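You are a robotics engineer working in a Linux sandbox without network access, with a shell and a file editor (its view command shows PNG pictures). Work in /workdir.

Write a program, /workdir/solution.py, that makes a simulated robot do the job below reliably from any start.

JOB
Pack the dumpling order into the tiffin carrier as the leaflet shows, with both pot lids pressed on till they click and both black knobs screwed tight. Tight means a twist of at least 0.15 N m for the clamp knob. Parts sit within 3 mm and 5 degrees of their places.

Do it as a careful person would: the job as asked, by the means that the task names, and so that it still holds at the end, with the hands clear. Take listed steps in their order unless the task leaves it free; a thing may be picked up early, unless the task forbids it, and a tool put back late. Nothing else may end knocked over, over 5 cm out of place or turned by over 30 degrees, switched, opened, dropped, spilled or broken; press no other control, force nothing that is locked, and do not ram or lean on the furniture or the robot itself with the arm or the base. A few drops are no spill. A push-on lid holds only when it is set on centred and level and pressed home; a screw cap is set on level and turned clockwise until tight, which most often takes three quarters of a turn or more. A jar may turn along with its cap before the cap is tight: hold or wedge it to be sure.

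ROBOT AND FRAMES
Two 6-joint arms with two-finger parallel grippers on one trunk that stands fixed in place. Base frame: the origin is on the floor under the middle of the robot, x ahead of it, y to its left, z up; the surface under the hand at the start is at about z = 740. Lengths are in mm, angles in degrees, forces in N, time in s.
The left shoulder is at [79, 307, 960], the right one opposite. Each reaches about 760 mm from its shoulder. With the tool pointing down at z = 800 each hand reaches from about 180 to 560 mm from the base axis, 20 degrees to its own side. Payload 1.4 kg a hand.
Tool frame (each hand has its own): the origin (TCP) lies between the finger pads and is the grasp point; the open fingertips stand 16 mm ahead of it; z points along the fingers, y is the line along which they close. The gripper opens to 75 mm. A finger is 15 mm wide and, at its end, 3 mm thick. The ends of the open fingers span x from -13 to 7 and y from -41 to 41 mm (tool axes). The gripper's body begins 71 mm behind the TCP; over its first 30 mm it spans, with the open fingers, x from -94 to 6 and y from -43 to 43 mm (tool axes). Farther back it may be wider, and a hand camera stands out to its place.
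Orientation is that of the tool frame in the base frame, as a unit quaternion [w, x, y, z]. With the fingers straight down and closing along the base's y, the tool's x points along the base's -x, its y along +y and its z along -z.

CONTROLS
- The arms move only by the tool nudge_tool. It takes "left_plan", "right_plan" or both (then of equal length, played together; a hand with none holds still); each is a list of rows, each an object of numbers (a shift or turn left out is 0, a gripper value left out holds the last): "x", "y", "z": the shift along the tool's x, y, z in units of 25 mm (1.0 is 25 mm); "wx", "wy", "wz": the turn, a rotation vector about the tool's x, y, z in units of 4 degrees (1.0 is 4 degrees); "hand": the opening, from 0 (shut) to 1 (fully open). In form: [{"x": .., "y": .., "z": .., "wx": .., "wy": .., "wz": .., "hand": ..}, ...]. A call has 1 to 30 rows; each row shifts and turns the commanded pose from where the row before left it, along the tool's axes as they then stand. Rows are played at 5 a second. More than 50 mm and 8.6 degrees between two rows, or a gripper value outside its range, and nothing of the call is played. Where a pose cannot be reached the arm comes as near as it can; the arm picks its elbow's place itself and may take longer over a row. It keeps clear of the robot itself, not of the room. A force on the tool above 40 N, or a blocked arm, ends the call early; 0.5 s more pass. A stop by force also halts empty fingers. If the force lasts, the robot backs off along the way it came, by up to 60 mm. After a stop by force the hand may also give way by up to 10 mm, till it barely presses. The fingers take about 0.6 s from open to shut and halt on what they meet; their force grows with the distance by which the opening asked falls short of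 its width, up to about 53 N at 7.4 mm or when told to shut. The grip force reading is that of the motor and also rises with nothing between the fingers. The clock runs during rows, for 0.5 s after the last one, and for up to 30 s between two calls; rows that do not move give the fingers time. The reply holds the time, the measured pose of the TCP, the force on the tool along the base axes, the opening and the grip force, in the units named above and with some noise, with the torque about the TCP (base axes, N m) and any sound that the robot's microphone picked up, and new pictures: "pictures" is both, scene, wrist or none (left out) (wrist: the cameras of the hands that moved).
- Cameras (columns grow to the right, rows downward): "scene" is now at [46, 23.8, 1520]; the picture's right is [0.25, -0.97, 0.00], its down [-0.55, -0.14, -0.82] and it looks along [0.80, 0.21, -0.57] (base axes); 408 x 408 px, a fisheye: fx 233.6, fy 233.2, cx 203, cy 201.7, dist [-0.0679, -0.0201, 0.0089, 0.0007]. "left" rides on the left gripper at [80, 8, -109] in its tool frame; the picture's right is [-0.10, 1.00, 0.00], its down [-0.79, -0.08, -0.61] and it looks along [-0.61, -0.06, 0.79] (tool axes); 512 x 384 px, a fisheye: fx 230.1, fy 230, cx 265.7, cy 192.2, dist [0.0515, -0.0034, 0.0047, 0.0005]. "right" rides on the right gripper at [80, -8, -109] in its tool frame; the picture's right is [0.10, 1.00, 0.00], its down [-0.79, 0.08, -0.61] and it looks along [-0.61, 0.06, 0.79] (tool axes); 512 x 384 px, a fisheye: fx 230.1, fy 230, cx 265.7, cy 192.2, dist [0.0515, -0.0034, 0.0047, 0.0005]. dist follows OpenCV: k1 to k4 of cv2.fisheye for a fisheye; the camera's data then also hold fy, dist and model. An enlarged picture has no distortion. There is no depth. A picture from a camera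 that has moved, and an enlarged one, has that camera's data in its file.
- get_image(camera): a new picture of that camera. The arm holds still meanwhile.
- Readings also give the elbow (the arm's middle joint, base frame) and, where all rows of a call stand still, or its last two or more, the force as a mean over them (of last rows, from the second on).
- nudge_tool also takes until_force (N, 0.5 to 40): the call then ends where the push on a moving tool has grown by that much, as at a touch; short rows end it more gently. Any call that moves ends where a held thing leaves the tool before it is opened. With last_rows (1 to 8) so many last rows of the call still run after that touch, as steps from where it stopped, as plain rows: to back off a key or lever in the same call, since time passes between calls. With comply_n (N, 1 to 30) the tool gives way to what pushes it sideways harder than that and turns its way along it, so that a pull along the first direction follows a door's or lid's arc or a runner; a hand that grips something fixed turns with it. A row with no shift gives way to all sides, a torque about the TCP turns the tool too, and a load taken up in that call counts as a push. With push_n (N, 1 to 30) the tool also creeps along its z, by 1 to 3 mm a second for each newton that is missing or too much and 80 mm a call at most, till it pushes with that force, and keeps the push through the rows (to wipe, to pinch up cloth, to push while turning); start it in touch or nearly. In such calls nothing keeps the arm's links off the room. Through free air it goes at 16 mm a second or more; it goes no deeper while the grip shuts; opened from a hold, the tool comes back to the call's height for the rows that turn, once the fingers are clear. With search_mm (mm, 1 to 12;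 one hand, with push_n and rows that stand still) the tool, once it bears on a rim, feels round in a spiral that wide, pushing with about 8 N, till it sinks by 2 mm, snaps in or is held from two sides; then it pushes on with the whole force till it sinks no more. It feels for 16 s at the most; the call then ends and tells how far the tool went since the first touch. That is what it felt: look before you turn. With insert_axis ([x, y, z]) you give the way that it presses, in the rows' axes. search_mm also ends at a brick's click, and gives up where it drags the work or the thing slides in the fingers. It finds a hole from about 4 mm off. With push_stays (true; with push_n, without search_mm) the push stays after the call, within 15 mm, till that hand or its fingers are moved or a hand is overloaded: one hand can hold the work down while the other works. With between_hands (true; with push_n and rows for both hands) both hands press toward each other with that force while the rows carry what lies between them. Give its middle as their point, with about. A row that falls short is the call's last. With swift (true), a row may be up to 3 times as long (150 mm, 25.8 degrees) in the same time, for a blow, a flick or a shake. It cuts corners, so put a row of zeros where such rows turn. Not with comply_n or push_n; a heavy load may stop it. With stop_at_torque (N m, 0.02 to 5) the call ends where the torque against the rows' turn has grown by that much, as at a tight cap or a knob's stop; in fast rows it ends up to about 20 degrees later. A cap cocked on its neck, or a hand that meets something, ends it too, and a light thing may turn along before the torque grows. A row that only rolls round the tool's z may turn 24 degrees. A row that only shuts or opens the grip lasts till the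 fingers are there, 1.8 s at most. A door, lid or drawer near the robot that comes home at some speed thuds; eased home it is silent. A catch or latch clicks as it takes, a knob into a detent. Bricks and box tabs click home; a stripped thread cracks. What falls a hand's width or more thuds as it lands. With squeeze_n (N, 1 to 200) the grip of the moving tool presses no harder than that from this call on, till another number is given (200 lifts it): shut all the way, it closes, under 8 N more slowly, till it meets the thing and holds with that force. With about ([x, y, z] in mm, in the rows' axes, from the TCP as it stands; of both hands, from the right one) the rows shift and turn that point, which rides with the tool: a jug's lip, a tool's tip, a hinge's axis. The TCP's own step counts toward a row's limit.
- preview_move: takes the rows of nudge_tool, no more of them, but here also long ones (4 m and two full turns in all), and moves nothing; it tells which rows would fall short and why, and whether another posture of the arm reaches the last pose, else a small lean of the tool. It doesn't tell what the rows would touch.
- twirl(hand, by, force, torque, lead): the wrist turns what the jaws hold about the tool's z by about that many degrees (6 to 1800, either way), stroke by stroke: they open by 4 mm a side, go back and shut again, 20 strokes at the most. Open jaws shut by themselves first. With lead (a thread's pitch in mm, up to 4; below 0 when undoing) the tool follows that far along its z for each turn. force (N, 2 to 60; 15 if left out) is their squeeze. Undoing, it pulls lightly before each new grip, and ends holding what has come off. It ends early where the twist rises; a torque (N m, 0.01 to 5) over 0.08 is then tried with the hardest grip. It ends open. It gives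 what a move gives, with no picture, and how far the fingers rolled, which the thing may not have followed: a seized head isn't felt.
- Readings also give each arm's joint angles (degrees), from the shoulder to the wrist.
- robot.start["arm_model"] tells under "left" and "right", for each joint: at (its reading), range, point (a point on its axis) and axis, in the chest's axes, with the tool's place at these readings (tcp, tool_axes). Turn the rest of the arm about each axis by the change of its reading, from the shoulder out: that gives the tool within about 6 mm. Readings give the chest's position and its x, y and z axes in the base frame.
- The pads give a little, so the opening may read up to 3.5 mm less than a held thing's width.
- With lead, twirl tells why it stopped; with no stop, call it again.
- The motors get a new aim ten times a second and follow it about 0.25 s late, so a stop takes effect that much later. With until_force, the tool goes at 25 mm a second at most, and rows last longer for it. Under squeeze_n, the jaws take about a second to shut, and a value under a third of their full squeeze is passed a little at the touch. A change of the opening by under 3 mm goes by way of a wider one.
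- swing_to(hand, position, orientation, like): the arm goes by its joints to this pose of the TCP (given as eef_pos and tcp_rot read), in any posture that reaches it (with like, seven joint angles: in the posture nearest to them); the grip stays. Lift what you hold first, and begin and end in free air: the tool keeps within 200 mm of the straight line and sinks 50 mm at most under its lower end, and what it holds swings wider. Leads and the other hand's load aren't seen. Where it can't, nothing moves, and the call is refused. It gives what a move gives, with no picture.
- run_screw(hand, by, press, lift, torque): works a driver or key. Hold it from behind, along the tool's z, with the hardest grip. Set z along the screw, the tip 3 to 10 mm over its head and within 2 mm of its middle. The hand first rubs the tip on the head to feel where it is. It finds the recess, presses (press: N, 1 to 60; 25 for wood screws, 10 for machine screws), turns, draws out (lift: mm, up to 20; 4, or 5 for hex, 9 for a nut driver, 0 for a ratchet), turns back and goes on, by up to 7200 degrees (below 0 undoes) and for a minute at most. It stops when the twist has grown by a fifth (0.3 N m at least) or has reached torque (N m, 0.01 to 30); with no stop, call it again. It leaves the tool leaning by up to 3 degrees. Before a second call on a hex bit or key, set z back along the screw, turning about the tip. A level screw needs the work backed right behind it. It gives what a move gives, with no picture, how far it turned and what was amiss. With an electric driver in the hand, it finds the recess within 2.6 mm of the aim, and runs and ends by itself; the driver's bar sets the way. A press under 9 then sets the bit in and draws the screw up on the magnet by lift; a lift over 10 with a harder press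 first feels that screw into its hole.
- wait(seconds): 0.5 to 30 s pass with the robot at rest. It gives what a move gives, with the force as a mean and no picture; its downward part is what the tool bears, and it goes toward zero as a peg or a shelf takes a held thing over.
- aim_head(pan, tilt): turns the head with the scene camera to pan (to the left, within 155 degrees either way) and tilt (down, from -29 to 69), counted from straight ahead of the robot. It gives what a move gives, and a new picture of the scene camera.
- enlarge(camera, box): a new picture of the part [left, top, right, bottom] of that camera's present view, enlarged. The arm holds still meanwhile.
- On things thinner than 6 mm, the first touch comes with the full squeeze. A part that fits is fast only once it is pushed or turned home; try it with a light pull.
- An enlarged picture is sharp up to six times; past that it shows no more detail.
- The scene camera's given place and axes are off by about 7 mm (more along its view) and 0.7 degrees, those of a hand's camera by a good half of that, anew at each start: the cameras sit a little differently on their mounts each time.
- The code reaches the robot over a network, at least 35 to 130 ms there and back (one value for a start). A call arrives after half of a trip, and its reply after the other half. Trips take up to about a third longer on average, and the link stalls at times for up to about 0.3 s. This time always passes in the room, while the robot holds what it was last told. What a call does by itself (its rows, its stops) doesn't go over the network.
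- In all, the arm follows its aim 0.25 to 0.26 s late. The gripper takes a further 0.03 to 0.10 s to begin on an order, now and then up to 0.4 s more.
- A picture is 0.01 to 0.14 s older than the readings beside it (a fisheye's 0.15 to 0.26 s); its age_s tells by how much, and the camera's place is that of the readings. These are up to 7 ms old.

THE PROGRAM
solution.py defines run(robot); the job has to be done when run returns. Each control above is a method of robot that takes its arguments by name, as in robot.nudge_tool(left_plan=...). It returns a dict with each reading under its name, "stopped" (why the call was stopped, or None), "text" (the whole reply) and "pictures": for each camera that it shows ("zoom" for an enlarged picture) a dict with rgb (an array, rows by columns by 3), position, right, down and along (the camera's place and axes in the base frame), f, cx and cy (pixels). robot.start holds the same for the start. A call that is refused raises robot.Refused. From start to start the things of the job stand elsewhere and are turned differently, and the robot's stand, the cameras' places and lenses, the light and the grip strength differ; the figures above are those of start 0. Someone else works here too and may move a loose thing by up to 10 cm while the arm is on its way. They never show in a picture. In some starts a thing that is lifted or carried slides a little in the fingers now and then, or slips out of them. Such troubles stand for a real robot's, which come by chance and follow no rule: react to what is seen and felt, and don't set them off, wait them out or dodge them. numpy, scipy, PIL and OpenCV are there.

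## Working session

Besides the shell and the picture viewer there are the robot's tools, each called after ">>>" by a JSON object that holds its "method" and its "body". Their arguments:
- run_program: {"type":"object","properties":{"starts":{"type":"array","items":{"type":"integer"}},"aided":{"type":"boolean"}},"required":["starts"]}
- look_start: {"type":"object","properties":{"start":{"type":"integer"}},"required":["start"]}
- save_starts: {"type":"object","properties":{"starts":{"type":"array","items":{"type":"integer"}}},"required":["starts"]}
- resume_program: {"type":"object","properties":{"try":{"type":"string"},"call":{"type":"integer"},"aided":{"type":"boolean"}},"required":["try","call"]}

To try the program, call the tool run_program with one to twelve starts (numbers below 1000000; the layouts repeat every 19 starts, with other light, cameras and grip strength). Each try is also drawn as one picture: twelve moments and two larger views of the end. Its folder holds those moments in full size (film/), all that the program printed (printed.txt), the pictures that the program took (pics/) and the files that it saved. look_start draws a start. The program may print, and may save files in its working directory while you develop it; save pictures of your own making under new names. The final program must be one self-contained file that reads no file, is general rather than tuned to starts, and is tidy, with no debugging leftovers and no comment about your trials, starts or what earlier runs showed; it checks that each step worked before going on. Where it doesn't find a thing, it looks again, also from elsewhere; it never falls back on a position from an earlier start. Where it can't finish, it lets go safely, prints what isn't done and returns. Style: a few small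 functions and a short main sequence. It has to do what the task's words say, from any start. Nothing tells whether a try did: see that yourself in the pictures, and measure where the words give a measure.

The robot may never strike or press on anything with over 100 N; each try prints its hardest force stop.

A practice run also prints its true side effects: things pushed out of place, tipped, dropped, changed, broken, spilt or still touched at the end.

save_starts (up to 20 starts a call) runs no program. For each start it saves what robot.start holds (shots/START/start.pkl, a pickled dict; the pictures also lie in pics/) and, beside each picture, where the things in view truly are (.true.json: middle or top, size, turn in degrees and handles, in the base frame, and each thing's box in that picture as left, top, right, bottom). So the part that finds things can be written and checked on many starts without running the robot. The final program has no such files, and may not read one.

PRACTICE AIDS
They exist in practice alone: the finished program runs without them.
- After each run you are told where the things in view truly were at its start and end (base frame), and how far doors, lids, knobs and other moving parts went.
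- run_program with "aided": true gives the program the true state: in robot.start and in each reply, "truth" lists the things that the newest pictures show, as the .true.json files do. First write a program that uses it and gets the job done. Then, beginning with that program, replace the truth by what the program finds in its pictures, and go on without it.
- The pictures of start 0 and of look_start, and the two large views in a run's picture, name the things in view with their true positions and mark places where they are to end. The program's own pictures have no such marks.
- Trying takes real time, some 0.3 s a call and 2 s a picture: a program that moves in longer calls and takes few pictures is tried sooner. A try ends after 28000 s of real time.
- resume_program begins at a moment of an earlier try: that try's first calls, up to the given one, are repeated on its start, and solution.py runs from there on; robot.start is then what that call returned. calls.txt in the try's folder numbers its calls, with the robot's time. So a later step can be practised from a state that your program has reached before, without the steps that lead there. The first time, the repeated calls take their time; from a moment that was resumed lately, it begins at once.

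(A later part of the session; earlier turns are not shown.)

```bash
cd /workdir; cat src/h_moves.py
```

```text
# ---------------------------------------------------------------- picking up and setting down

# For each kind: the squeeze, and the width of what lies between the fingers.
GRIPS = {"parcel": (3, 23.5), "pot": (25, 38), "dish": (25, 35), "lid": (30, 45), "knob": (40, 25.7),
         "cover": (50, 23), "handle": (50, 14.4)}
TIN_GRIP = (200, 2.8)
ROOM = Thing("room", np.eye(4))


def park(world, arm):
    if abs(arm.target - PARKED).max() > 5:
        arm.follow(route(world, arm, PARKED, arm.width))


def travel(world, arm, goal, opening=None):
    arm.follow(route(world, arm, arm.aim(goal), opening or arm.width), opening)


def use(world, arm):
    """Gets the other arm out of this one's way."""
    for other in world.arms:
        if other is not arm:
            park(world, other)
    if world.busy is not arm:
        arm.reset()
    world.busy = arm


def back_off(world, arm, thing):
    arm.go(backed(arm.hand.T, way_out(world, arm, arm.hand.T, arm.width, thing) or 56), 9)


def see(world, arm, thing, shift):
    """Looks at a thing that may be off by about shift: along the rod that it is on, or else lying flat."""
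    freedom = level(shift, shift * 30 / thing.shape.size * bool(thing.shape.period))
    if thing.parent and thing.parent.kind == "frame":
        freedom = np.array([0, 0, shift, 0, 0, 0])
    share, seen = world.look(arm, {thing: freedom}, reach=max(6, 1.6 * shift))[thing]
    expect(share > (.25 if thing.parent else .4) and seen > 8, "the %s is not where it was" % thing.kind)


def reach_for(world, arm, thing, tool, opening, doubt=4.0):
    """Brings the open fingers round the thing, to the pose tool in its frame; the thing may be off by doubt."""
    back = way_out(world, arm, thing.T @ tool, opening, thing)
    expect(back, "no room for the hand at the %s" % thing.kind)
    travel(world, arm, backed(thing.T @ tool, back), opening)
    see(world, arm, thing, doubt)
    arm.arrive(backed(thing.T @ tool, 26), 1.5)
    see(world, arm, thing, .4 * doubt)
    arm.go(thing.T @ tool, 7)
    if 1.4 < arm.miss(thing.T @ tool) < 7:
        arm.trim(.6)
        arm.arrive(thing.T @ tool, 1.4, tries=2)
    expect(arm.miss(thing.T @ tool) < 4, "the hand can't get to the %s" % thing.kind)


def is_gripped(arm, thing):
    return arm.width > max(GRIPS.get(thing.kind, TIN_GRIP)[1] - 5, 1.2)


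def take_hold(arm, thing, pick, hold):
    """Shuts the fingers on the thing, which from then on rides with them (see Grasp)."""
    tool, (force, width) = thing.T @ pick, GRIPS.get(thing.kind, TIN_GRIP)
    arm.grip(0, force)
    expect(is_gripped(arm, thing) and arm.width < width + 4, "the fingers missed the %s" % thing.kind)
    plumb = pose(R=rot(0, np.degrees(np.arctan2(-hold[2, 0], -hold[2, 2])), 0))
    arm.pads.local = pose(apply(inv(arm.hand.T), tool[:3, 3]) * (1, 0, 1)) @ plumb
    arm.held, arm.origin = thing, (tool, thing.at[2])
    thing.parent, thing.local = arm.pads, inv(hold @ plumb)
    if thing.kind == "parcel":
        thing.shape = parcel_shape(arm.width + .5)


def pick_up(world, arm, thing, grasp):
    use(world, arm)
    reach_for(world, arm, thing, grasp.pick, grasp.opening)
    tool = thing.T @ grasp.pick
    up = way_out(world, arm, tool, grasp.opening, thing, load_of(thing, grasp.hold)) or 40
    take_hold(arm, thing, grasp.pick, grasp.hold)
    arm.go(shifted(tool, up * UP), 10)
    arm.trim()
    check_held(world, arm, 3, .8)


def check_held(world, arm, across=.25, down=1.5, close=()):
    """Measures how the thing lies in the fingers; it may have moved so far across and down."""
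    thing = arm.held
    expect(is_gripped(arm, thing), "the %s has slipped out" % thing.kind)
    shares = world.look(arm, {arm.pads: slide(thing, across, down)}, close, 3 + 1.7 * max(across, down))
    share, seen = shares[thing]
    expect(share > .35 or seen < 8, "the %s has shifted in the fingers" % thing.kind)
    return shares


def holding_at(arm, T):
    """The tool's pose at which what it holds is at T."""
    return T @ inv(arm.held.T) @ arm.hand.T


def clearance_over(world, arm, T, least=-2.0):
    """How far above T the held thing is in the open; None if the hand can't lift it there."""
    tool = holding_at(arm, T)
    return way_out(world, arm, tool, release_width(arm.held), arm.held, load_of(arm.held, inv(T) @ tool), least)


def easiest_seat(world, arm, holder, options):
    """Of poses in the holder's frame, each with a cost, the easiest for the thing as it lies in the hand."""
    poses, costs = map(np.array, zip(*options))
    costs = costs + strain(arm, holding_at(arm, holder.T @ poses))
    for least, k in itertools.product((NEAR, 0, -2), costs.argsort()[:min(80, np.isfinite(costs).sum())]):
        if clearance_over(world, arm, holder.T @ poses[k], least):
            return poses[k]
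    raise Setback("no room to set the %s down" % arm.held.kind)


def bring(world, arm, goal):
    """Carries the held thing to the open air over its goal."""
    travel(world, arm, holding_at(arm, shifted(goal, (clearance_over(world, arm, goal) or 60) * UP)))


def align(world, arm, holder, seat, height, tolerance, close=False):
    """Holds the thing over its seat (a pose in the holder's frame), by eye."""
    thing = arm.held
    ends = [(x, 0, 0) for x in (-1, 1)] * np.array(thing.shape.corners[:, 0].max() * .9 * bool(thing.shape.period))
    for k in range(5):
        spots = [(apply(thing.T, end + (0, 0, 12)), 70) for end in np.unique(ends, axis=0)] if close and k else ()
        shares = check_held(world, arm, close=spots)
        carrier = {part: shares[part] for part in world.stack()}
        expect(agreement(carrier) > .25 or not k and sum(seen for _, seen in carrier.values()) < 60,
               "the carrier is not where it was")
        tool, spots = holding_at(arm, shifted(holder.T @ seat, height * UP)), apply(inv(arm.hand.T) @ thing.T, ends)
        if k and arm.miss(tool, spots) < tolerance + .2 * (k - 1):
            return
        arm.arrive(tool, .9 * tolerance, spots)


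def let_go(world, arm, holder, seat):
    """Opens the fingers and draws them back; should they meet something as they open, it tries a little higher."""
    thing = arm.held
    for _ in range(3):
        if arm.grip(release_width(thing)) > release_width(thing) - 2:
            break
        arm.grip(0, GRIPS.get(thing.kind, TIN_GRIP)[0])
        arm.go(shifted(arm.true(arm.target), 2.5 * UP))
    arm.held, arm.bias, thing.shape = None, arm.bias * .3, SHAPES[thing.kind]
    thing.parent, thing.local = None if holder is ROOM else holder, flat(*seat[:3, 3], yaw_of(seat))
    back_off(world, arm, thing)


def set_down(world, arm, spot):
    """Sets the held thing on the table."""
    thing = arm.held
    bring(world, arm, spot)
    check_held(world, arm)
    arm.arrive(holding_at(arm, shifted(spot, 10 * UP)), 2)
    arm.go(holding_at(arm, spot), 4)
    let_go(world, arm, ROOM, spot)
    thing.local[2, 3] = TABLE
    see(world, arm, thing, 2.5)


def look_down(world, arm, thing, place):
    """Measures from straight above how far a thing lies off its place in its tin; 5 degrees count as 3 mm."""
    poses = np.array([pose(thing.at, attitude(yaw, pitch)) @ pose((-55, 0, -back))
                      for yaw in range(0, 360, 15) for pitch in (0, -10, -20) for back in (70, 90)])
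    q = arm.joints(poses)
    costs = np.maximum(10 - arm.room(poses), 0) + norm(q - arm.q, axis=1) / 20
    clear = (k for k in costs.argsort() if arm.room(poses[k]) > 0 and clearance(world, arm, q[[k]], arm.width, None) > WIDE)
    travel(world, arm, next((poses[k] for k in clear), arm.hand.T))
    freedom = level(2.5, 3 * bool(thing.shape.period))
    share, seen = world.look(arm, {thing: freedom}, [(thing.at + 15 * UP, 120)])[thing]
    expect(share > .25 and seen > 8, "the %s is not in its place" % thing.kind)
    error = gap(place, thing.local)
    return max(norm(error[:2]), .6 * abs(error[5]))


def draw_over(world, arm, thing, hold, place):
    """Grips a thing that lies off its place in a tin and draws it over, without lifting it."""
    width = release_width(thing)
    hold = shifted(hold, max(5.5 - apply(hold, box((-7, 7), (-width / 2, width / 2), [16]))[:, 2].min(), 0) * UP)
    with contextlib.suppress(Setback):
        reach_for(world, arm, thing, hold, width + 3, doubt=0)
        goal = thing.parent.T @ place @ hold @ pose(apply(inv(thing.T @ hold), arm.hand.at) * (1, 0, 1))
        arm.grip(0, GRIPS[thing.kind][0])
        for _ in range(4):
            if arm.miss(goal, ((-25, 0, 0), (25, 0, 0))) > .8:
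                arm.go(shifted(arm.true(arm.target), *np.split(.8 * gap(arm.hand.T, goal), 2)))
        thing.local = place
    arm.grip(width)
    back_off(world, arm, thing)


def set_in(world, arm, tin, seat):
    """Sets the held thing into its bay or ring, and draws it over while it is seen off its place."""
    thing, place = arm.held, flat(*seat[:3, 3], yaw_of(seat))
    bring(world, arm, tin.T @ seat)
    align(world, arm, tin, seat, 10, 1.1)
    arm.go(holding_at(arm, shifted(tin.T @ seat, -UP)), 4)
    tool = inv(tin.T) @ arm.hand.T
    let_go(world, arm, tin, place)
    off = look_down(world, arm, thing, place)
    hold = inv(thing.local) @ tool
    for _ in range(3):
        if 2 < off < 7:
            draw_over(world, arm, thing, hold, place)
            off = look_down(world, arm, thing, place)
    expect(off < 7, "the %s is off its place" % thing.kind)
    if off > 3:
        print("Not quite done: a %s lies %.1f mm off its place in the %s" % (thing.kind, off, tin.kind))


def cap(world, arm, tin, seat):
    """Sets the held lid on its pot; unless it clicks at once, the shut fingers press it home."""
    lid, arm.clicked = arm.held, False
    pot = min(world.of_kind("pot"), key=lambda pot: norm(pot.at - apply(tin.T, seat[:3, 3])))
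    bring(world, arm, tin.T @ seat)
    world.look(arm, {pot: level(.4, 0)})
    seat = flat(*pot.local[:2, 3], seat[2, 3], yaw_of(seat))
    align(world, arm, tin, seat, 12, 1, close=True)
    arm.go(holding_at(arm, shifted(tin.T @ seat, -3 * UP)), 3)
    let_go(world, arm, tin, seat)
    if not arm.clicked:
        arm, grasp = stand_over(world, lid)
        arm.clicked, top = False, backed(pose((0, 0, 10), grasp.hold[:3, :3]), 16)
        reach_for(world, arm, lid, backed(top, 5), 0)
        for depth in (9, 16, 24):
            if not arm.clicked:
                arm.go(backed(lid.T @ top, -depth), 4)
        arm.go(backed(lid.T @ top, 60), 9)
    expect(arm.clicked, "the lid doesn't click")


def stand_over(world, thing):
    """The arm and the upright grasp with which to work on a thing where it is."""
    way = find_way(world, thing, [(thing.T, 0)], upright=True)
    expect(way, "no hand gets at the %s" % thing.kind)
    use(world, way.arm)
    return way.arm, way.grasp


def is_home(world, arm, thing):
    """Whether a thing on the rods has gone all the way down."""
    seat, spots = thing.local, thing.shape.corners * (1, 1, 0)
    close = [(apply(thing.T, (0, 0, 10)), max(2.4 * thing.shape.size, 80))]
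    freedom = np.array([.7, .7, 3, 2, 2, .5] if thing.shape.big else [.3, .3, 3, 0, 0, 0])
    share, _ = world.look(arm, {thing: freedom}, close)[thing]
    proud, thing.local = (apply(thing.local, spots)[:, 2] - seat[2, 3]).max(), seat
    return share > .4 and proud < 5


def feel_down(arm, tool):
    """Goes down to the pose; where something holds the hand up, it feels round in small circles, twisting a little."""
    arm.go(tool, 2.5)
    high = arm.hand.at[2] - tool[2, 3]
    if high > 5:
        arm.follow([arm.aim(shifted(tool, rot(0, 0, angle) @ (3, 0, high - 4), 1.5 * np.sin(np.radians(1.5 * angle)) * UP))
                    for angle in range(0, 721, 30)])
        arm.go(tool, 2.5)


def thread(world, arm, frame, seat):
    """Lowers the held thing's eyes over the rods, down to its seat. After a miss it aims a little nearer or farther."""
    thing = arm.held
    eyes = np.array([(x, 0, EYE_TOP - 3 if "tin" in thing.kind else 0) for x in ((-ROD, ROD) if thing.shape.big else [0])])
    above, depth = ROD_TOP - eyes[0, 2] - seat[2, 3], 10 if thing.shape.big else 15
    bring(world, arm, frame.T @ seat)
    for shift in (0, 1.3, -2.6, 1.3, 2.6, -5.2, 2.6):
        arm.pads.local = arm.pads.local @ pose((shift, 0, 0))
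        align(world, arm, frame, seat, above + 4.5, 1.2 if thing.shape.big else .9, close=True)
        feel_down(arm, holding_at(arm, shifted(frame.T @ seat, (above - depth) * UP)))
        check_held(world, arm, down=3, close=[(p, 70) for p in apply(thing.T, eyes)])
        at = apply(inv(frame.T) @ thing.T, eyes)
        if at[:, 2].max() < ROD_TOP - depth + 5.5 and norm(abs(at[:, :2]) - (ROD, 0), axis=1).max() < 4:
            break
        arm.go(shifted(arm.hand.T, 14 * UP), 5)
    else:
        raise Setback("the %s won't go onto the rods" % thing.kind)
    for height in [*np.arange(above - 50, 10, -45), 6] if above > 25 else ():
        arm.go(holding_at(arm, shifted(frame.T @ seat, height * UP)), 5)
        check_held(world, arm)
    arm.go(holding_at(arm, shifted(frame.T @ seat, -2.5 * UP)), 4)
    let_go(world, arm, frame, seat)
    if not is_home(world, arm, thing):
        thing.attach(None)
        raise Setback("the %s hasn't gone down the rods" % thing.kind)


def turn_knob(world, knob):
    """Gives a knob on its rod a round of turns with a fresh grip. Returns whether it was tight from the first."""
    knob.local[2, 3] = max(THREAD_TOP - world.turns[knob] * LEAD, KNOB_SEAT)
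    arm, grasp = stand_over(world, knob)
    reach_for(world, arm, knob, backed(grasp.pick, 2.5), grasp.opening, doubt=1.5)
    start = arm.hand.at[2]
    rolled, tight = arm.twirl(600)
    world.turns[knob] += rolled / 360
    strayed = abs(arm.hand.at[2] - start) > 4
    back_off(world, arm, knob)
    arm.reset()
    return tight and rolled < 45 and not strayed


def screw(world, knob, tight):
    """Turns a knob down its rod: most of the way, or till it is tight."""
    for _ in range(10):
        if not tight and world.turns[knob] > 3 or turn_knob(world, knob):
            return expect(world.turns[knob] > 2.5, "the knob binds before it is down")
    raise Setback("the knob doesn't come tight")


# ---------------------------------------------------------------- making room, and bringing things within reach

def put_aside(world, thing, spots):
    """Carries the thing to one of the spots (the first ones rather), if a hand can."""
    goals = [(T, k / 4) for k, spot in enumerate(spots) for T in alike(thing, spot)]
    way = goals and find_way(world, thing, goals)
    if way:
        pick_up(world, way.arm, thing, way.grasp)
        set_down(world, way.arm, easiest_seat(world, way.arm, ROOM, goals))
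    return bool(way)


def clear_away(world, thing, reserved):
    return put_aside(world, thing, itertools.islice(free_spots(world, thing, reserved), 24))


def clear_front(world, thing):
    """Takes away something that lies in front of the thing, best to where the grown carrier won't shut it in."""
    frame, grown = world.stack()[0], copy.copy(world)
    grown.things = world.things + [Thing("red tin", frame.T @ flat(0, 0, PLATE + k * TIN_HEIGHT)) for k in range(3)]

    def stays_in_reach(other, spot):
        with other.supposed(spot):
            return find_way(grown, other, [(spot, 0)], tries=20)

    front = thing.at + np.outer(np.arange(0, 130, 20), (-1, 0, 0)) + 10 * UP
    gaps = {other: other.distance(front).min() for other in world.things if not other.parent and other not in (thing, frame)}
    for careful, other in itertools.product((True, False), sorted((t for t in gaps if gaps[t] < 60), key=gaps.get)):
        spots = itertools.islice(free_spots(world, other, [Thing(other.kind, other.T)]), 40)
        if put_aside(world, other, (spot for spot in spots if not careful or stays_in_reach(other, spot))):
            return
    raise Setback("the %s is out of reach" % thing.kind)


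def rake(world, thing, arm, tool, stroke):
    """Draws the thing toward the robot with the shut fingers, and finds it anew."""
    use(world, arm)
    hook = inv(thing.T) @ tool
    travel(world, arm, shifted(tool, 32 * UP), 0)
    see(world, arm, thing, 4)
    arm.arrive(shifted(thing.T @ hook, 18 * UP), 1.5)
    see(world, arm, thing, 1.5)
    arm.go(thing.T @ hook, 5)
    arm.go(shifted(thing.T @ hook, stroke), 7)
    thing.T = shifted(thing.T, stroke)
    arm.go(shifted(arm.hand.T, 40 * UP), 7)
    park(world, arm)
    world.forget(thing)
    world.survey()


def bring_near(world, thing, goals):
    """For a thing that no hand carries to a goal in one go: sets it down half way, rakes it, or clears its front."""
    def leads_on(spot):
        with thing.supposed(spot):
            way = find_way(world, thing, goals, tries=40)
        return way and way.cost < 5

    if put_aside(world, thing, filter(leads_on, itertools.islice(free_spots(world, thing), 30))):
        return
    if way := "tin" not in thing.kind and find_rake(world, thing):
        return rake(world, thing, *way)
    clear_front(world, thing)


def draw_frame(world, frame, path):
    """Draws the frame along the path with a hand on each rod."""
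    holds = {arm: rod_grasp(world, arm, frame, path) for arm in world.arms}
    for arm, hold in holds.items():
        reach_for(world, arm, frame, hold, 30)
    for arm in holds:
        arm.grip(0)
        expect(3 < arm.width < 8, "the fingers missed a rod")
    play({arm: [arm.aim(shifted(T @ hold, 6 * UP)) for T in path[:1] + path] for arm, hold in holds.items()})
    for arm in holds:
        arm.trim()
    play({arm: [arm.aim(shifted(path[-1] @ hold, z * UP)) for z in (6, 6, 3, 0, -3)] for arm, hold in holds.items()})
    shift = np.mean([arm.hand.at - (path[-1] @ hold)[:3, 3] for arm, hold in holds.items()], 0)
    frame.T = shifted(path[-1], shift * (1, 1, 0))
    for arm in holds:
        arm.grip(30)
        arm.bias = arm.bias * 0
    for arm in holds:
        back_off(world, arm, frame)
        see(world, arm, frame, 6)


def fetch_frame(world):
    frame = world.of_kind("frame")[0]
    path, blockers = plan_station(world, frame)
    reserved = [Thing("frame", T) for T in [*path[::2], *shifted(path[-1], box((-20, 20), (-20, 20), [0]))]]
    while blockers:
        moved = next((thing for thing in blockers if clear_away(world, thing, reserved)), None)
        expect(moved, "the frame's way can't be cleared")
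        blockers.remove(moved)
    draw_frame(world, frame, path)
```

```bash
cd /workdir; cat src/i_main.py; cat dev/exp.py dev/xp.py
```

```text
# ---------------------------------------------------------------- the job

# A step brings a thing of a kind to x and z in the frame of its holder; one with no way to place it screws a knob down.
Step = collections.namedtuple("Step", "place kind holder x z")
LEAFLET = [Step(thread, "blue tin", "frame", 0, PLATE),
           *(Step(set_in, "parcel", "blue tin", x, TIN_FLOOR) for x in BAYS),
           Step(thread, "yellow tin", "frame", 0, PLATE + TIN_HEIGHT),
           *(Step(set_in, "parcel", "yellow tin", x, TIN_FLOOR) for x in BAYS),
           Step(thread, "red tin", "frame", 0, PLATE + 2 * TIN_HEIGHT),
           Step(set_in, "dish", "red tin", 0, TIN_FLOOR),
           *(Step(set_in, "pot", "red tin", x, TIN_FLOOR) for x in RINGS),
           *(Step(cap, "lid", "red tin", x, LID_SEAT) for x in RINGS),
           Step(thread, "cover", "frame", 0, PLATE + 3 * TIN_HEIGHT),
           Step(thread, "handle", "frame", 0, KNOB_SEAT - STRAP),
           *(Step(thread, "knob", "frame", x, THREAD_TOP) for x in (-ROD, ROD)),
           # One knob is run part way down first, or the other would lever the handle's far end up.
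           Step(None, "knob", "frame", ROD, KNOB_SEAT + 1),
           *(Step(None, "knob", "frame", x, KNOB_SEAT) for x in (-ROD, ROD))]


def open_steps(world):
    return [step for step in LEAFLET if world.packed.get(step) not in world.things]


def pack(world, step):
    """Brings the easiest thing of the step's kind to its place; if none can be brought, one is got nearer."""
    holder, loose = world.of_kind(step.holder)[0], world.loose(step.kind)
    options = seats(loose[0], step.x, step.z)
    goals = [(holder.T @ T, cost) for T, cost in options]
    loose = [thing for thing in loose if thing.at[2] > TABLE + PLATE] or loose
    ways = {thing: way for thing in loose if (way := find_way(world, thing, goals))}
    if not ways:
        return bring_near(world, min(loose, key=lambda thing: thing.at[0]), goals)
    thing = min(ways, key=lambda thing: ways[thing].cost)
    arm = ways[thing].arm
    pick_up(world, arm, thing, ways[thing].grasp)
    step.place(world, arm, holder, easiest_seat(world, arm, holder, options))
    world.packed[step] = thing


def tighten(world, step):
    knob = min(world.of_kind("knob"), key=lambda knob: abs(knob.local[0, 3] - step.x))
    screw(world, knob, step.z == KNOB_SEAT)
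    world.packed[step] = knob


def outlook(arm, x, y, z, pitch=0, roll=0):
    """A pose from which the hand's camera overlooks the table; y and roll count toward the arm's own side."""
    side = SIDES[arm.side]
    return pose((x, y * side, z), attitude(-8 * side, pitch) @ rot(0, 0, roll * side))


def get_ready(world):
    """Finds the parts, and learns where the hands and their cameras truly are."""
    play({arm: sweep(arm.q, PARKED, 5) for arm in world.arms})
    world.survey()
    for arm in world.arms:
        world.find_fingertips(arm)
        arm.follow(sweep(arm.q, arm.aim(outlook(arm, 430, 220, 940)), 5))
        world.find_bearings(arm)
        for T in (outlook(arm, 560, 250, 920, pitch=30), outlook(arm, 480, 260, 900, roll=75)):
            travel(world, arm, T)
            world.look(arm, reach=10)
        park(world, arm)


def lay_down(world, arm):
    """Lifts the held thing clear and puts it on a free spot that the hand reaches, or back where it was taken."""
    thing, (tool, floor) = arm.held, arm.origin
    arm.go(shifted(arm.hand.T, (clearance_over(world, arm, thing.T) or 20) * UP), 6)
    world.look(arm, {arm.pads: slide(thing, 6, 6)}, reach=14)
    back = tool @ inv(arm.hand.T) @ thing.T
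    goals = [(shifted(back, (floor - apply(back, thing.shape.corners)[:, 2].min()) * UP), 2 + tilt_of(back) + floor - TABLE)]
    for k, spot in enumerate(itertools.islice(free_spots(world, thing), 200)):
        goals += [(T, k / 20) for T in alike(thing, spot)[::1 if thing.shape.period else 3]]
    set_down(world, arm, easiest_seat(world, arm, ROOM, goals))


def withdraw(world, arm):
    """Ends whatever the hand was doing: it lays down what it still holds, opens and parks."""
    if thing := arm.held:
        arm.grip(0, GRIPS.get(thing.kind, TIN_GRIP)[0])
        if is_gripped(arm, thing):
            lay_down(world, arm)
        else:
            arm.held = None
            world.forget(thing)
    if abs(arm.target - PARKED).max() > 5:
        arm.grip(min(arm.width + 8, 75))
        if clearance(world, arm, arm.q[None], arm.width, None)[0] < WIDE:
            arm.go(backed(arm.hand.T, 40), 8)
        park(world, arm)
    arm.reset()


def find_missing(world):
    """Looks for what the scene camera didn't find with the hands' cameras."""
    for arm, (x, y) in itertools.product(world.arms, ((480, 120), (480, 380), (380, 200))):
        if world.missing():
            use(world, arm)
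            travel(world, arm, outlook(arm, x, y, 960, pitch=15), 75)
            world.look(arm)
            world.seek(TopView([arm.snap()], world.bounds))
    expect(not world.missing(), "not found: %s" % ", ".join(world.missing()))


def clear_hands(world):
    for arm in world.arms:
        withdraw(world, arm)


def take_stock(world):
    clear_hands(world)
    world.survey()
    find_missing(world)


def frame_is_near(world):
    frame = world.of_kind("frame")[0]
    return (frame.at[0] < max(world.bounds[0] + 42, 430) + 20 and abs(frame.at[1]) < 50
            and abs(wrap(yaw_of(frame.T) - 90, 180)) < 15)


def advance(world, step):
    if not world.packed and not frame_is_near(world):
        fetch_frame(world)
    else:
        (pack if step.place else tighten)(world, step)


def attempt(action, world, *details):
    """Whether the action went through without a setback."""
    try:
        action(world, *details)
        return True
    except (Setback, world.robot.Refused) as trouble:
        print("Setback:", trouble)
        return False


def work(world):
    """Does the open steps in order, and takes stock after each setback. Returns when done or getting nowhere."""
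    tries, sure = collections.Counter(), True
    while (steps := open_steps(world)) and tries[steps[0]] < 8:
        tries[steps[0]] += 1
        sure = (sure and not world.missing() or attempt(take_stock, world)) and attempt(advance, world, steps[0])


def run(robot):
    world = World(robot)
    attempt(get_ready, world)
    work(world)
    if not any(attempt(clear_hands, world) for _ in range(3)):
        print("Not done: clearing the hands")
    for step in open_steps(world):
        print("Not done: %s the %s (%s)" % ("placing" if step.place else "screwing down", step.kind, step.holder))
hook()
import traceback
def attempt(action,w,*a):
    try: action(w,*a); return True
    except (Setback,w.robot.Refused) as e:
        print('Setback [%d]'%w.robot.n,str(e)[:90],[f.name for f in traceback.extract_tb(e.__traceback__) if f.name not in('h','expect','attempt','advance')][-3:])
        w.setbacks=getattr(w,'setbacks',0)+1
        if w.setbacks>12: raise RuntimeError('too many setbacks')
        return False
def finish(w):
    try: work(w)
    except Exception: print('!',traceback.format_exc()[-500:])
    w.setbacks=0; attempt(clear_hands,w); print('! open',[LEAFLET.index(s) for s in open_steps(w)]); final(w)
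def experiment(robot):
    w=World(Recorder(robot)); attempt(get_ready,w); checkpoint(w,'ready'); finish(w)
def tool(x,y,z,heading=0,tilt=0,roll=0):
    return pose((x,y,z),rot(0,0,heading)@rot(0,-tilt,0)@rot(0,0,roll)@DOWN)
fmt=lambda v:'['+' '.join('%.1f'%x for x in v)+']'
def dump(w,a,name):
    vs=[({**{k:x for k,x in v.picture.items() if k!='rgb'},'png':cv2.imencode('.png',v.picture['rgb'])[1]},v.camera.T,v.camera is w.head) for v in w.views if hasattr(v,'picture')]
    pickle.dump(dict(views=vs,things=[(t.kind,t.T,t is a.held,t.parent.kind if t.parent else None) for t in w.things],arms=[([p.T for p in b.parts],b.width,b is a) for b in w.arms]),open('%04d_%s.look'%(w.robot.n,name),'wb'))
def undump(f):
    d=pickle.load(open(f,'rb')); parts=[]; things=[]
    for Ts,width,me in d['arms']:
        ps=[Thing('part',T) for T in Ts]
        for p,sh in zip(ps,(FOREARM_SHAPE,WRIST_SHAPE,hand_shape(round(width)))): p.shape,p.margin=sh,1.5
        parts+=ps
        if me: hand,wd=ps[2],width
    for k,T,held,par in d['things']:
        t=Thing(k,T,hand if held else None); t.held,t.par=held,par; things.append(t)
        if held and k=='parcel': t.shape=parcel_shape(wd+.5)
    views=[View({**p,'rgb':cv2.imdecode(p['png'],1)},Thing('camera',T,None if sc else hand)) for p,T,sc in d['views']]
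    return views,things,things+parts,hand
def hook():
    v0=View.__init__
    def vi(s,p,c): v0(s,p,c); s.picture=p
    View.__init__=vi
    import inspect,traceback
    g=globals(); look0,arrive0,survey0=World.look,Arm.arrive,World.survey
    def look(w,a,free={},close=(),reach=6.):
        h=a.hand.T; old={t:t.local for t in list(free)+([a.pads] if a.held else [])}; sh=look0(w,a,free,close,reach)
        name='_'.join(f.function for f in inspect.stack(0)[2:0:-1])
        print('[%d] %s %.2f'%(w.robot.n,name,agreement(sh)),a.side[0],fmt(gap(h,a.hand.T)),*[f'| {t.kind} {sh[a.held if t is a.pads else t][0]:.2f} {fmt(gap(np.eye(4) if t is a.pads else T,t.local))}' for t,T in old.items()],
              *['LOW %s %.2f/%d'%(t.kind,*v) for t,v in sh.items() if v[0]<.25 and v[1]>25],flush=True); shot(w,name); dump(w,a,name); return sh
    def arrive(a,G,tol,spots=((0,0,0),),tries=4):
        n=a.robot.n; arrive0(a,G,tol,spots,tries); print('    arrive %d miss %.1f'%(a.robot.n-n,a.miss(G,spots)),fmt(gap(G,a.hand.T)) if a.miss(G,spots)>tol else '')
    def survey(w):
        old={t:t.at for t in w.things}; survey0(w)
        print('[%d] survey'%w.robot.n,len(w.things),w.missing(),*(['new %s %s'%(t.kind,fmt([*t.at,yaw_of(t.T)])) for t in w.things if t not in old] if old else []),*['gone %s %s'%(t.kind,fmt(p)) for t,p in old.items() if t not in w.things],flush=True)
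    fu0=World.follow_up
    def fu(w,t,v): p=t.at; fu0(w,t,v); print('   follow_up',t.kind,fmt(p),'->',fmt(t.at))
    World.look,Arm.arrive,World.survey,World.follow_up=look,arrive,survey,fu
    log=open('log.txt','w'); import builtins
    def pr(*a,**k):
        builtins.print(*a,file=log,flush=True)
        if str(a[0]).startswith(('Setback','Not ','t=','!')): builtins.print(*a)
    g['print']=pr
    def wrapf(name,before=None,after=None):
        f=g[name]
        @functools.wraps(f)
        def h(*a,**k):
            if before: before(*a,**k)
            r=f(*a,**k)
            if after: after(*a,**k)
            return r
        g[name]=h
    def bp(w,step): print('== step',LEAFLET.index(step),step.kind,step.x,'[%d] t=%.0f'%(w.robot.n,w.robot.t),flush=True); checkpoint(w,'s%d_%d'%(LEAFLET.index(step),w.robot.n))
    wrapf('pack',bp); wrapf('tighten',bp)
    wrapf('fetch_frame',lambda w:checkpoint(w,'fetch_%d'%w.robot.n))
    wrapf('draw_frame',lambda w,f,p:(print('== draw',fmt([*f.at,yaw_of(f.T)]),'->',fmt(p[-1][:2,3])),checkpoint(w,'draw_%d'%w.robot.n)),lambda w,f,p:print('   frame',fmt([*f.at,yaw_of(f.T)])))
    wrapf('draw_over',lambda w,a,t,h,p:print('-- over',t.kind,fmt(gap(p,t.local)),fmt(h[:3,3])))
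    ld0=g['look_down']
    def ld1(w,a,t,p): r=ld0(w,a,t,p); print('   off %.1f'%r,fmt(gap(p,t.local)[[0,1,5]]),fmt([*t.at,yaw_of(t.T)])); return r
    g['look_down']=ld1
    fih0=World.find_in_hand
    def fih(w,a,v):
        s=a.pads.local; fih0(w,a,v)
        if a.pads.local is not s: print('   IN HAND',a.held.kind,fmt(gap(s,a.pads.local)))
    World.find_in_hand=fih
    ih=g['is_home']
    def ih2(w,a,t): r=ih(w,a,t); print('-- home',t.kind,r); return r
    g['is_home']=ih2
    wrapf('take_stock',lambda w:checkpoint(w,'stock_%d'%w.robot.n))
    wrapf('pick_up',lambda w,a,t,gr:print('-- pick',t.kind,fmt([*t.at,yaw_of(t.T)]),a.side,'cost %.1f tilt %.0f'%(gr.cost,180-tilt_of(t.T@gr.pick)),fmt(gr.hold[:3,3]),flush=True),lambda w,a,t,gr:print('   width',a.width))
    def al(w,a,*_): g['_last']=a.held
    def lies(w,a,*_):
        t=_last; print('-- lies',t.kind,fmt([*t.local[:3,3],yaw_of(t.local)]),'world',fmt([*t.at,yaw_of(t.T)]),flush=True)
    for n in ('set_down','set_in','cap','thread'): wrapf(n,al,lies)
    def lg(w,a,holder,seat): state(a,'let go',holder)
    wrapf('let_go',lg)
    wrapf('rake',lambda w,t,a,tool,s:(print('-- rake',t.kind,fmt([*t.at,yaw_of(t.T)]),a.side,'tilt %.0f'%(180-tilt_of(tool)),fmt(s)),checkpoint(w,'rake_%d'%w.robot.n)))
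    wrapf('bring_near',lambda w,t,go:print('-- near',t.kind))
    tw0=Arm.twirl
    def tw(a,angle): r=tw0(a,angle); print('   twirl',r,a.width,fmt(a.hand.at),[l for l in a.reply['text'].split('\n') if not l.startswith(('left_','right_','chest','head ','time'))]); return r
    Arm.twirl=tw
    LEAFLET[:]=[s._replace(place=g[s.place.__name__]) if s.place else s for s in LEAFLET]
def final(w):
    print('t=%.0f calls %d'%(w.robot.t,w.robot.n)); checkpoint(w,'end')
    for t in w.things:
        if t.parent or t.kind=='frame': print('  ',t.kind,fmt([*t.at,yaw_of(t.T)]),fmt([*t.local[:3,3],yaw_of(t.local)]))
ALL=np.array([5,5,5,5,5,5.])
def truth(r,*names):
    for t in r.get('truth') or []:
        if any(n in t['name'] for n in names): print('      T',t['name'],t['centre'],'size',t['size'],'yaw',t['yaw'],'tilt',t.get('tilt'),t.get('foot_top_z'))
def tsnap(w,a,*names): truth(w.robot.get_image(camera=a.side),*names)
def state(a,tag,holder=None):
    r=a.reply; t=a.held
    print('   ',tag,'[%d]'%a.robot.n,'hand',fmt(a.hand.at),'F',r[a.side+'_wrist_force'],'M',r[a.side+'_torque'],'w',a.width,*([fmt((inv(holder.T)@t.T)[:3,3]),'tilt %.1f'%tilt_of(t.T)] if t and holder else []))
```

```bash
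cd /workdir; cat src/c_vision.py src/d_survey.py; cat dev/ed.py dev/load.py; ls runs | tail -20
```

```text
# ---------------------------------------------------------------- matching shapes with pictures

SWELL = 0.3     # how much bigger or smaller than its shape a thing may look, all round


def camera_pose(picture):
    return pose(picture["position"], Rotation.from_matrix(
        np.c_[picture["right"], picture["down"], picture["along"]]).as_matrix())


def has_hue(hsv, look):
    """0 to 1: how well colours agree with a hue of HUES."""
    centre, width, saturation = HUES[look]
    return np.clip(1.5 - abs(wrap(hsv[..., 0] - centre)) / width, 0, 1) * np.clip(
        (hsv[..., 1] / saturation - .7) / .6, 0, 1)


class View:
    """A picture, white-balanced and scaled to its grey, and the camera that took it."""

    def __init__(self, picture, camera):
        self.camera, self.dist = camera, picture.get("dist")
        self.f = np.array([picture["f"], picture.get("fy", picture["f"])])
        self.centre = np.array([picture["cx"], picture["cy"]])
        rgb = cv2.GaussianBlur(picture["rgb"].astype(np.float32), (0, 0), .7)
        some = rgb[::4, ::4].reshape(-1, 3)
        greys = some[(np.ptp(some, axis=1) < .2 * some.max(1)) & (some.max(1) > 70)]
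        self.grey = np.float32(np.median(greys, 0) if len(greys) > 200 else 120)
        self.rgb = rgb / self.grey
        self.size = np.array(rgb.shape[1::-1])

    def pixels(self, points):
        x, y, z = np.moveaxis(apply(inv(self.camera.T), points), -1, 0)
        scale = 1 / np.maximum(z, 1e-3)
        if self.dist is not None:
            r = np.hypot(x, y) + 1e-9
            t = np.arctan2(r, z)
            scale = t * np.polyval([*self.dist[::-1], 1], t * t) / r
        return np.stack([x * scale, y * scale], -1) * self.f + self.centre

    def shows(self, points, border=4):
        uv = self.pixels(points)
        ahead = unit(apply(inv(self.camera.T), points))[..., 2] > .5
        return ahead & (uv > border).all(-1) & (uv < self.size - border).all(-1)

    def colours(self, uv):
        uv = uv.astype(np.float32)
        return cv2.remap(self.rgb, uv[..., 0], uv[..., 1], cv2.INTER_LINEAR, borderMode=cv2.BORDER_REPLICATE)

    def edges(self, thing, others):
        """The thing's visible edge samples: points and outward normals (in its own frame), and looks."""
        e, eye = thing.shape.edges, apply(inv(thing.T), self.camera.at)
        sight = unit(eye - e[:, :3])
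        facing1, facing2 = (sight * e[:, 6:9]).sum(1), (sight * e[:, 9:12]).sum(1)
        keep = np.where(e[:, 13] > 0, facing1 > .15, facing1 * facing2 < 0)
        e, sight = e[keep], sight[keep]
        normals = unit(np.cross(e[:, 3:6], sight))
        normals *= np.sign((normals * (e[:, 9:12] + e[:, 6:9] * (1 - e[:, 13:14]))).sum(1))[:, None]
        points = e[:, :3] + e[:, 12:13] * normals
        world = apply(thing.T, points)
        keep = self.shows(world)
        for other in others:
            if keep.any() and other.may_hide(thing, self.camera.at):
                keep[keep] = ~other.hides(world[keep], self.camera.at, -1.2 if other is thing else other.margin)
        return points[keep], normals[keep], e[keep, 14].astype(int)

    def match(self, points, normals, looks, reach):
        """Seeks each edge within reach (mm) along its normal: its offset in mm, its clarity, and px per mm."""
        uv = self.pixels(points)
        along = np.cross(normals, unit(points - self.camera.at))
        tangent, step = unit(self.pixels(points + along) - uv), self.pixels(points + normals) - uv
        across = tangent[:, ::-1] * (1, -1)
        scale = (step * across).sum(1)
        across, scale = across * np.sign(scale)[:, None], abs(scale)
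        reach = np.clip(reach * scale, 1.5, 60)
        half = int(reach.max()) + 4
        offsets = np.arange(-half, half + 1.0)
        line = uv[:, None] + offsets[None, :, None] * across[:, None]
        rgb = sum(self.colours(line + k * tangent[:, None]) for k in (-1.2, 0, 1.2)) / 3
        fall = (rgb[:, 1:-3] - rgb[:, 3:-1]) / (.25 + 1.25 * rgb[:, 2:-2].max(-1, keepdims=True))
        score, hsv = norm(fall, axis=-1) / 1.73, cv2.cvtColor(rgb, cv2.COLOR_RGB2HSV)
        for index in np.unique(looks):
            rows, look = looks == index, LOOKS[index]
            if look in HUES:
                hue = has_hue(hsv[rows], look)
                score[rows] *= 2 * np.clip(hue[:, :-4] - hue[:, 4:], 0, .5)
            elif look != "any":
                brighter = hsv[rows, 1:-3, 2] > hsv[rows, 3:-1, 2]
                score[rows] *= brighter == (look == "light")
        offsets = offsets[2:-2]
        peaks = (score[:, 1:-1] >= score[:, :-2]) & (score[:, 1:-1] > score[:, 2:])
        near = np.exp(-(offsets[1:-1] / reach[:, None]) ** 2) * (abs(offsets[1:-1]) <= reach[:, None])
        rated = np.sqrt(np.minimum(score[:, 1:-1], .25)) * peaks * near
        rows, best = np.arange(len(uv)), rated.argmax(1) + 1
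        a, b, c = score[rows, best - 1], score[rows, best], score[rows, best + 1]
        offset = offsets[best] + np.clip((a - c) / np.minimum(2 * (a - 2 * b + c), -1e-9), -.5, .5)
        return offset / scale, np.clip(b / .03 - .7, 0, 1) * (rated.max(1) > 0), scale


def compare(edges, nodes, reach):
    """A row for each edge sample: its offset, clarity and noise, and how each node's motion would move it."""
    rows = {}
    for view, thing, points, normals, looks in edges:
        points, normals = apply(thing.T, points), normals @ thing.T[:3, :3].T
        offset, clarity, scale = view.match(points, normals, looks, reach)
        slopes = np.zeros((len(points), len(nodes), 6))
        for k, node in enumerate(nodes):
            if sign := thing.rides_on(node) - view.camera.rides_on(node):
                axes = sign * node.T[:3, :3]
                slopes[:, k] = np.c_[normals @ axes, np.radians(np.cross(points - node.at, normals)) @ axes]
        rows.setdefault(thing, []).append(
            np.c_[offset, clarity, np.hypot(.35 / scale, .2), slopes.reshape(len(points), -1)])
    return {thing: np.vstack(parts) for thing, parts in rows.items()}


def fit(views, things, others, free, reach=6.0):
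    """Moves the free things, hands and cameras till the things' edges agree with the views.

    free maps each to how far it may be off along and about its own x, y and z. others may hide edges.
    Returns for each thing the share of its visible edges that were found, and their number.
    """
    nodes = list(free)
    prior = np.concatenate([1 / np.maximum(free[node], 1e-3) ** 2 for node in nodes] or [[]])
    moved, drift = np.zeros(len(prior)), np.inf
    for _ in range(14):
        if drift > 2:
            edges = [(view, thing, *view.edges(thing, others)) for view in views for thing in things
                     if view.shows(apply(thing.T, thing.shape.corners[::7]), -30).any()]
            edges, drift = [entry for entry in edges if len(entry[2]) > 2], 0
        rows = compare(edges, nodes, reach)
        if not rows or not nodes:
            break
        table = np.vstack(list(rows.values()))
        offset, clarity, noise = table[:, :3].T
        J = np.c_[table[:, 3:], block_diag(*(np.ones((len(r), 1)) for r in rows.values()))]
        stiffness = np.diag(np.r_[prior, [SWELL ** -2] * len(rows)])
        pull, step = np.r_[prior * moved, [0] * len(rows)], np.zeros(J.shape[1])
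        for spread in reach * np.array([.7, .5, .35, .25, .2]):
            weight = .2 * clarity / noise ** 2 / (1 + ((offset - J @ step) / np.hypot(noise, spread)) ** 2) ** 2
            step = np.linalg.solve(J.T * weight @ J + stiffness, J.T @ (weight * offset) - pull)
        step = step[:len(prior)]
        for node, (shift, turn) in zip(nodes, step.reshape(-1, 2, 3)):
            node.local = node.local @ pose(shift, rot(turn))
        travel = np.percentile(abs(table[:, 3:] @ step), 95)
        moved, drift = moved + step, drift + travel
        if travel < .15 * reach:
            if reach <= 1.2:
                break
            reach = max(reach * .45, 1.2)
    found = {thing: (r[:, 1] * (abs(r[:, 0]) < 2 * r[:, 2] + .2)) for thing, r in rows.items()}
    return {thing: (found[thing].mean(), len(found[thing])) if thing in found else (0, 0) for thing in things}


def agreement(shares):
    """The share of all edges that were found; each thing counts by the root of its number of edges."""
    share, seen = np.array(list(shares.values()) or [(0, 0)]).T
    return share @ np.sqrt(seen) / max(np.sqrt(seen).sum(), 1)


# ---------------------------------------------------------------- finding things on the table

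# For each kind: how many there are; the look, length and width of the patch it makes, and the heights that this spans.
KIT = {"blue tin": (1, "blue", 166, 80, (0, 34)), "yellow tin": (1, "yellow", 166, 80, (0, 34)),
       "red tin": (1, "red", 166, 80, (0, 34)), "cover": (1, "cream", 166, 80, (3, 3)),
       "parcel": (6, "leaf", 67, 27, (3, 13)), "pot": (2, "sauce", 33, 33, (21, 21)),
       "dish": (1, "dish", 33, 33, (5, 20)), "lid": (2, "green", 45, 45, (1, 9)),
       "handle": (1, "wood", 68, 17, (36, 36)), "frame": (1, "plain", 200, 70, (4, 4)),
       "knob": (2, "dark", 25, 25, (4, 13))}
CELL, CORNER, CELLS = 2.0, np.array([220.0, -640.0]), (370, 710)     # the grid of the top view


def level(shift, turn):
    """The freedom (see fit) of a thing that lies flat."""
    return np.array([shift, shift, 0, 0, 0, turn])


def patch(length, width, yaw, smear, size):
    """A template: a rounded rectangle, turned by yaw and drawn out along x as a height is in the top view."""
    rim = outline(length, width, width / 2 if length == width else width / 4, 0) @ rot(0, 0, yaw).T
    cells = np.vstack([rim + (s * smear / 2, 0, 0) for s in (-1, 1)])[:, 1::-1] / CELL + size // 2
    return cv2.fillConvexPoly(np.zeros((size, size), np.float32), cv2.convexHull(cells.round().astype(np.int32)), 1)


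def strongest_line(image):
    """The nearly level line across the image where it rises most, as its row at each column."""
    rise = np.clip(ndimage.gaussian_filter1d(image, 1.5, axis=0, order=1), 0, .03)
    columns = np.arange(image.shape[1])
    lines = np.arange(20, len(image) - 20)[:, None, None] + np.outer(np.linspace(-.05, .05, 21), columns - columns.mean())
    totals = rise[lines.round().astype(int), columns].sum(-1)
    return lines[np.unravel_index(totals.argmax(), totals.shape)]


def mosaic(views, points):
    """The colours at the points, each from the view that has it farthest inside, all at one exposure."""
    rgb, depth = np.zeros(points.shape, np.float32), np.zeros(points.shape[:2])
    for view in views:
        uv = view.pixels(points)
        colours, inside = view.colours(uv) * view.grey, np.minimum(uv, view.size - uv).min(-1) * view.shows(points, 0)
        both = (inside > 2) & (depth > 2)
        if both.sum() > 200:
            colours *= np.median((rgb[both] + 1) / (colours[both] + 1), 0)
        rgb[inside > depth], depth = colours[inside > depth], np.maximum(inside, depth)
    return rgb, depth > 0


def lighting(value, bare):
    """The smooth brightness of the bare table."""
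    u, v = np.indices(CELLS) / 400
    terms = np.dstack([u ** i * v ** j for i in range(3) for j in range(5 - i)])
    A, b = terms[bare][::9], np.log(value[bare][::9] + .01)
    smooth = np.median(b)
    for spread in (.25, .15, .1, .06, .05, .05):
        weight = 1 / (1 + ((b - smooth) / spread) ** 2) ** 2
        factors = np.linalg.solve(A.T * weight @ A + np.eye(A.shape[1]) * .003, A.T @ (weight * b))
        smooth = A @ factors
    return np.exp(np.clip(terms @ factors, -.6, .6))


def cells_of(points):
    """The grid's cells under the points, as an index."""
    cells = np.clip(((points[..., :2] - CORNER) / CELL).round().astype(int), 0, np.subtract(CELLS, 1))
    return cells[..., 0], cells[..., 1]


def distance_from(things, eye=np.array([0, 0, 1e7])):
    """For each cell, how far it is from those that the things hide from the eye."""
    mask = np.zeros(CELLS, np.uint8)
    mask[0, 0] = 1
    for thing in things:
        for points, *_ in thing.shape.blocks:
            rays = apply(thing.T, points) - eye
            cells = np.c_[cells_of(eye + rays * (TABLE - eye[2]) / rays[:, 2:])[::-1]]
            cv2.fillConvexPoly(mask, cv2.convexHull(cells.astype(np.int32)), 1)
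    return CELL * cv2.distanceTransform(1 - mask, cv2.DIST_L2, 5)


class TopView:
    """One camera's views laid out on the table's plane, in units of the table's own grey."""

    def __init__(self, views, bounds=None):
        self.views, self.eye = views, views[0].camera.at
        self.xy = np.moveaxis(np.indices(CELLS), 0, -1) * CELL + CORNER
        rgb, seen = mosaic(views, np.dstack([self.xy, np.full(CELLS, TABLE)]))
        middle = seen & (self.xy[..., 0] > 450) & (self.xy[..., 0] < 720) & (abs(self.xy[..., 1]) < 450)
        self.hsv = cv2.cvtColor(rgb / np.median(rgb[middle if middle.sum() > 999 else seen], 0), cv2.COLOR_RGB2HSV)
        self.bounds = front, wall = bounds or (
            CORNER[0] + CELL * strongest_line(-self.hsv[:150, 150:450, 1]).max() + 10,
            CORNER[1] + CELL * (500 + strongest_line(self.hsv[120:280, 500:, 2].T).min()))
        self.table = (self.xy[..., 0] > front - 5) & (self.xy[..., 1] < wall + 5) & seen
        self.hsv[..., 2] /= lighting(self.hsv[..., 2], self.table & (self.evidence("plain") > .9)
                                     & (self.hsv[..., 1] < .1) & (self.xy[..., 0] < front + 480))

    def evidence(self, look):
        _, saturation, value = np.moveaxis(self.hsv, -1, 0)
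        if look == "dish":
            return np.maximum(self.evidence("navy"), self.evidence("red") * .7)
        if look == "dark":
            return np.clip((.75 - value) / .15, 0, 1) * (saturation < .25)
        if look == "cream":
            return has_hue(self.hsv, look) * (value > .85) * (saturation < .3)
        if look == "plain":
            return np.clip((.12 - ndimage.morphological_gradient(ndimage.gaussian_filter(value, .7), 3)) / .06, 0, 1)
        return has_hue(self.hsv, look)

    def candidates(self, kind, z, taken):
        """Poses, best first, at which a thing of this kind may stand at height z."""
        count, look, length, width, (low, high) = KIT[kind]
        scale = (self.eye[2] - TABLE) / (self.eye[2] - z - (low + high) / 2)
        evidence = np.float32(self.evidence(look) * (self.table & ~taken))
        yaws, size = np.arange(0, 180 if length > width else 1, 5), int((length * scale + 80) / CELL) | 1
        scores, around = [], np.maximum(evidence, self.hsv[..., 2] > 1.4)
        for yaw in yaws:
            inner, outer = (patch(length * scale + rim, width * scale + rim, yaw, .8 * (high - low), size)
                            for rim in (0, 16))
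            scores.append(cv2.filter2D(evidence, -1, inner / inner.sum())
                          - .6 * cv2.filter2D(around, -1, (outer - inner) / (outer - inner).sum()))
        best, yaw = np.max(scores, 0), yaws[np.argmax(scores, 0)]
        for _ in range(count + 5):
            cell = np.unravel_index(best.argmax(), CELLS)
            if best[cell] < .2:
                return
            yield flat(*(self.eye[:2] + (self.xy[cell] - self.eye[:2]) / scale), z, yaw[cell])
            best[norm(self.xy - self.xy[cell], axis=-1) < .45 * (width + length / 2)] = 0

    def find(self, kind, count, known, z=TABLE, among=False):
        """Up to count more things of this kind, beside (or among) the known ones, each checked against its edges."""
        rated, taken = [], [thing for thing in known if thing.kind == kind and thing.at[2] > z - 9 or not among]
        for T in self.candidates(kind, z, distance_from(taken, self.eye) == 0) if count else ():
            thing = Thing(kind, T)
            freedom = level(10, 10 * bool(thing.shape.period))
            share, seen = fit(self.views, [thing], known + [thing], {thing: freedom}, 10)[thing]
            for _ in range(2 * (.2 < share < .7)):
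                share, seen = fit(self.views, [thing], known + [thing], {thing: freedom}, 14)[thing]
            if share > .45 and seen > 12 and all(norm(thing.at - t.at) > 20 for _, t in rated):
                rated.append((share, thing))
            if sum(share > .7 for share, _ in rated) >= count:
                break
        return [thing for _, thing in sorted(rated, key=lambda pair: -pair[0])[:count]]

    def strangers(self, known):
        """The height of the wall and of whatever else is on the table, each as high as its patch allows."""
        odd = (abs(self.hsv[..., 2] - .95) > .33) | (self.hsv[..., 1] > .3) | (self.evidence("cream") > .9)
        odd = ndimage.binary_opening(odd & self.table & (distance_from(known, self.eye) > 10), np.ones((3, 3)))
        labels, _ = ndimage.label(ndimage.binary_fill_holes(ndimage.binary_closing(odd, np.ones((9, 9)))))
        heights = np.where(self.xy[..., 1] > self.bounds[1], 1700, TABLE)
        for k, (rows, _) in enumerate(ndimage.find_objects(labels)):
            if (labels == k + 1).sum() > 100:
                heights[labels == k + 1] = TABLE + min(1.3 * CELL * (rows.stop - rows.start), 400)
        return heights


def sub(name,*pairs):
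    import glob
    p=glob.glob('/workdir/src/%s*'%name)[0] if len(name)<3 else '/workdir/dev/'+name
    s=open(p).read()
    for a,b in zip(pairs[::2],pairs[1::2]):
        assert s.count(a)==1,(name,s.count(a),a[:80])
        s=s.replace(a,b)
    open(p,'w').write(s)
def fn(name,start,new,end=None):
    """replaces the def that begins with start (up to the next def/class/constant at the same indent)"""
    import glob,re
    p=glob.glob('/workdir/src/%s*'%name)[0]; s=open(p).read()
    assert s.count(start)==1,(name,s.count(start),start)
    a=s.index(start); ind=len(start)-len(start.lstrip())
    m=re.compile(r'\n\n+ {0,%d}\S'%ind).search(s,a); b=m.start() if m else len(s.rstrip())
    s=s[:a]+new.strip('\n')+s[b:] if new.strip() else s[:a].rstrip('\n')+s[b:]
    open(p,'w').write(s)
import glob,sys,pickle,time,json
sys.path.insert(0,'/workdir/dev')
for f in sorted(glob.glob('/workdir/src/*.py')): exec(compile(open(f).read(),f,'exec'))
from view import *
np.set_printoptions(precision=2,suppress=True,linewidth=170)
def overlay(view,things,others,scale=2,gain=130):
    im=cv2.resize(np.clip(view.rgb*gain,0,255).astype(np.uint8),None,fx=scale,fy=scale,interpolation=cv2.INTER_CUBIC)
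    for t in things:
        p,n,l=view.edges(t,others)
        if len(p)==0: continue
        W=apply(t.T,p); off,cl,sc=view.match(W,n@t.T[:3,:3].T,l,1.5)
        for uv,o,c,s in zip(view.pixels(W),off,cl,sc):
            ok=c>.5 and abs(o)<2*np.hypot(.35/s,.2)+.2
            cv2.circle(im,tuple((((uv+.5)*scale-.5)*16).astype(int)),14,(0,255,255) if ok else (255,0,255),-1,cv2.LINE_AA,4)
    return im
def from_truth(truth):
    out=[]
    for t in truth:
        n=t['name']; c=t['centre']
        k={'carrier frame':'frame','steamed leaf parcel':'parcel','sauce tin':'red tin','sauce pot':'pot','chilli dish':'dish','tin cover':'cover','carrying handle':'handle','sauce pot lid':'lid','parcel tin':'blue tin' if c[1]>100 else 'yellow tin'}.get(n,n)
        out.append(Thing(k,flat(c[0],c[1],t['foot_top_z'][0],t['yaw'])))
    return out
exec(compile(open('/workdir/dev/rec.py').read(),'rec.py','exec'))
exec(compile(open('/workdir/dev/xp.py').read(),'xp.py','exec'))
024_start13
024_start16
024_start18
024_start6
025_start0
025_start13
025_start16
025_start6
026_start0
026_start13
026_start16
026_start6
027_start20
027_start21
027_start24
027_start30
029_start22
029_start24
029_start25
029_start30
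```

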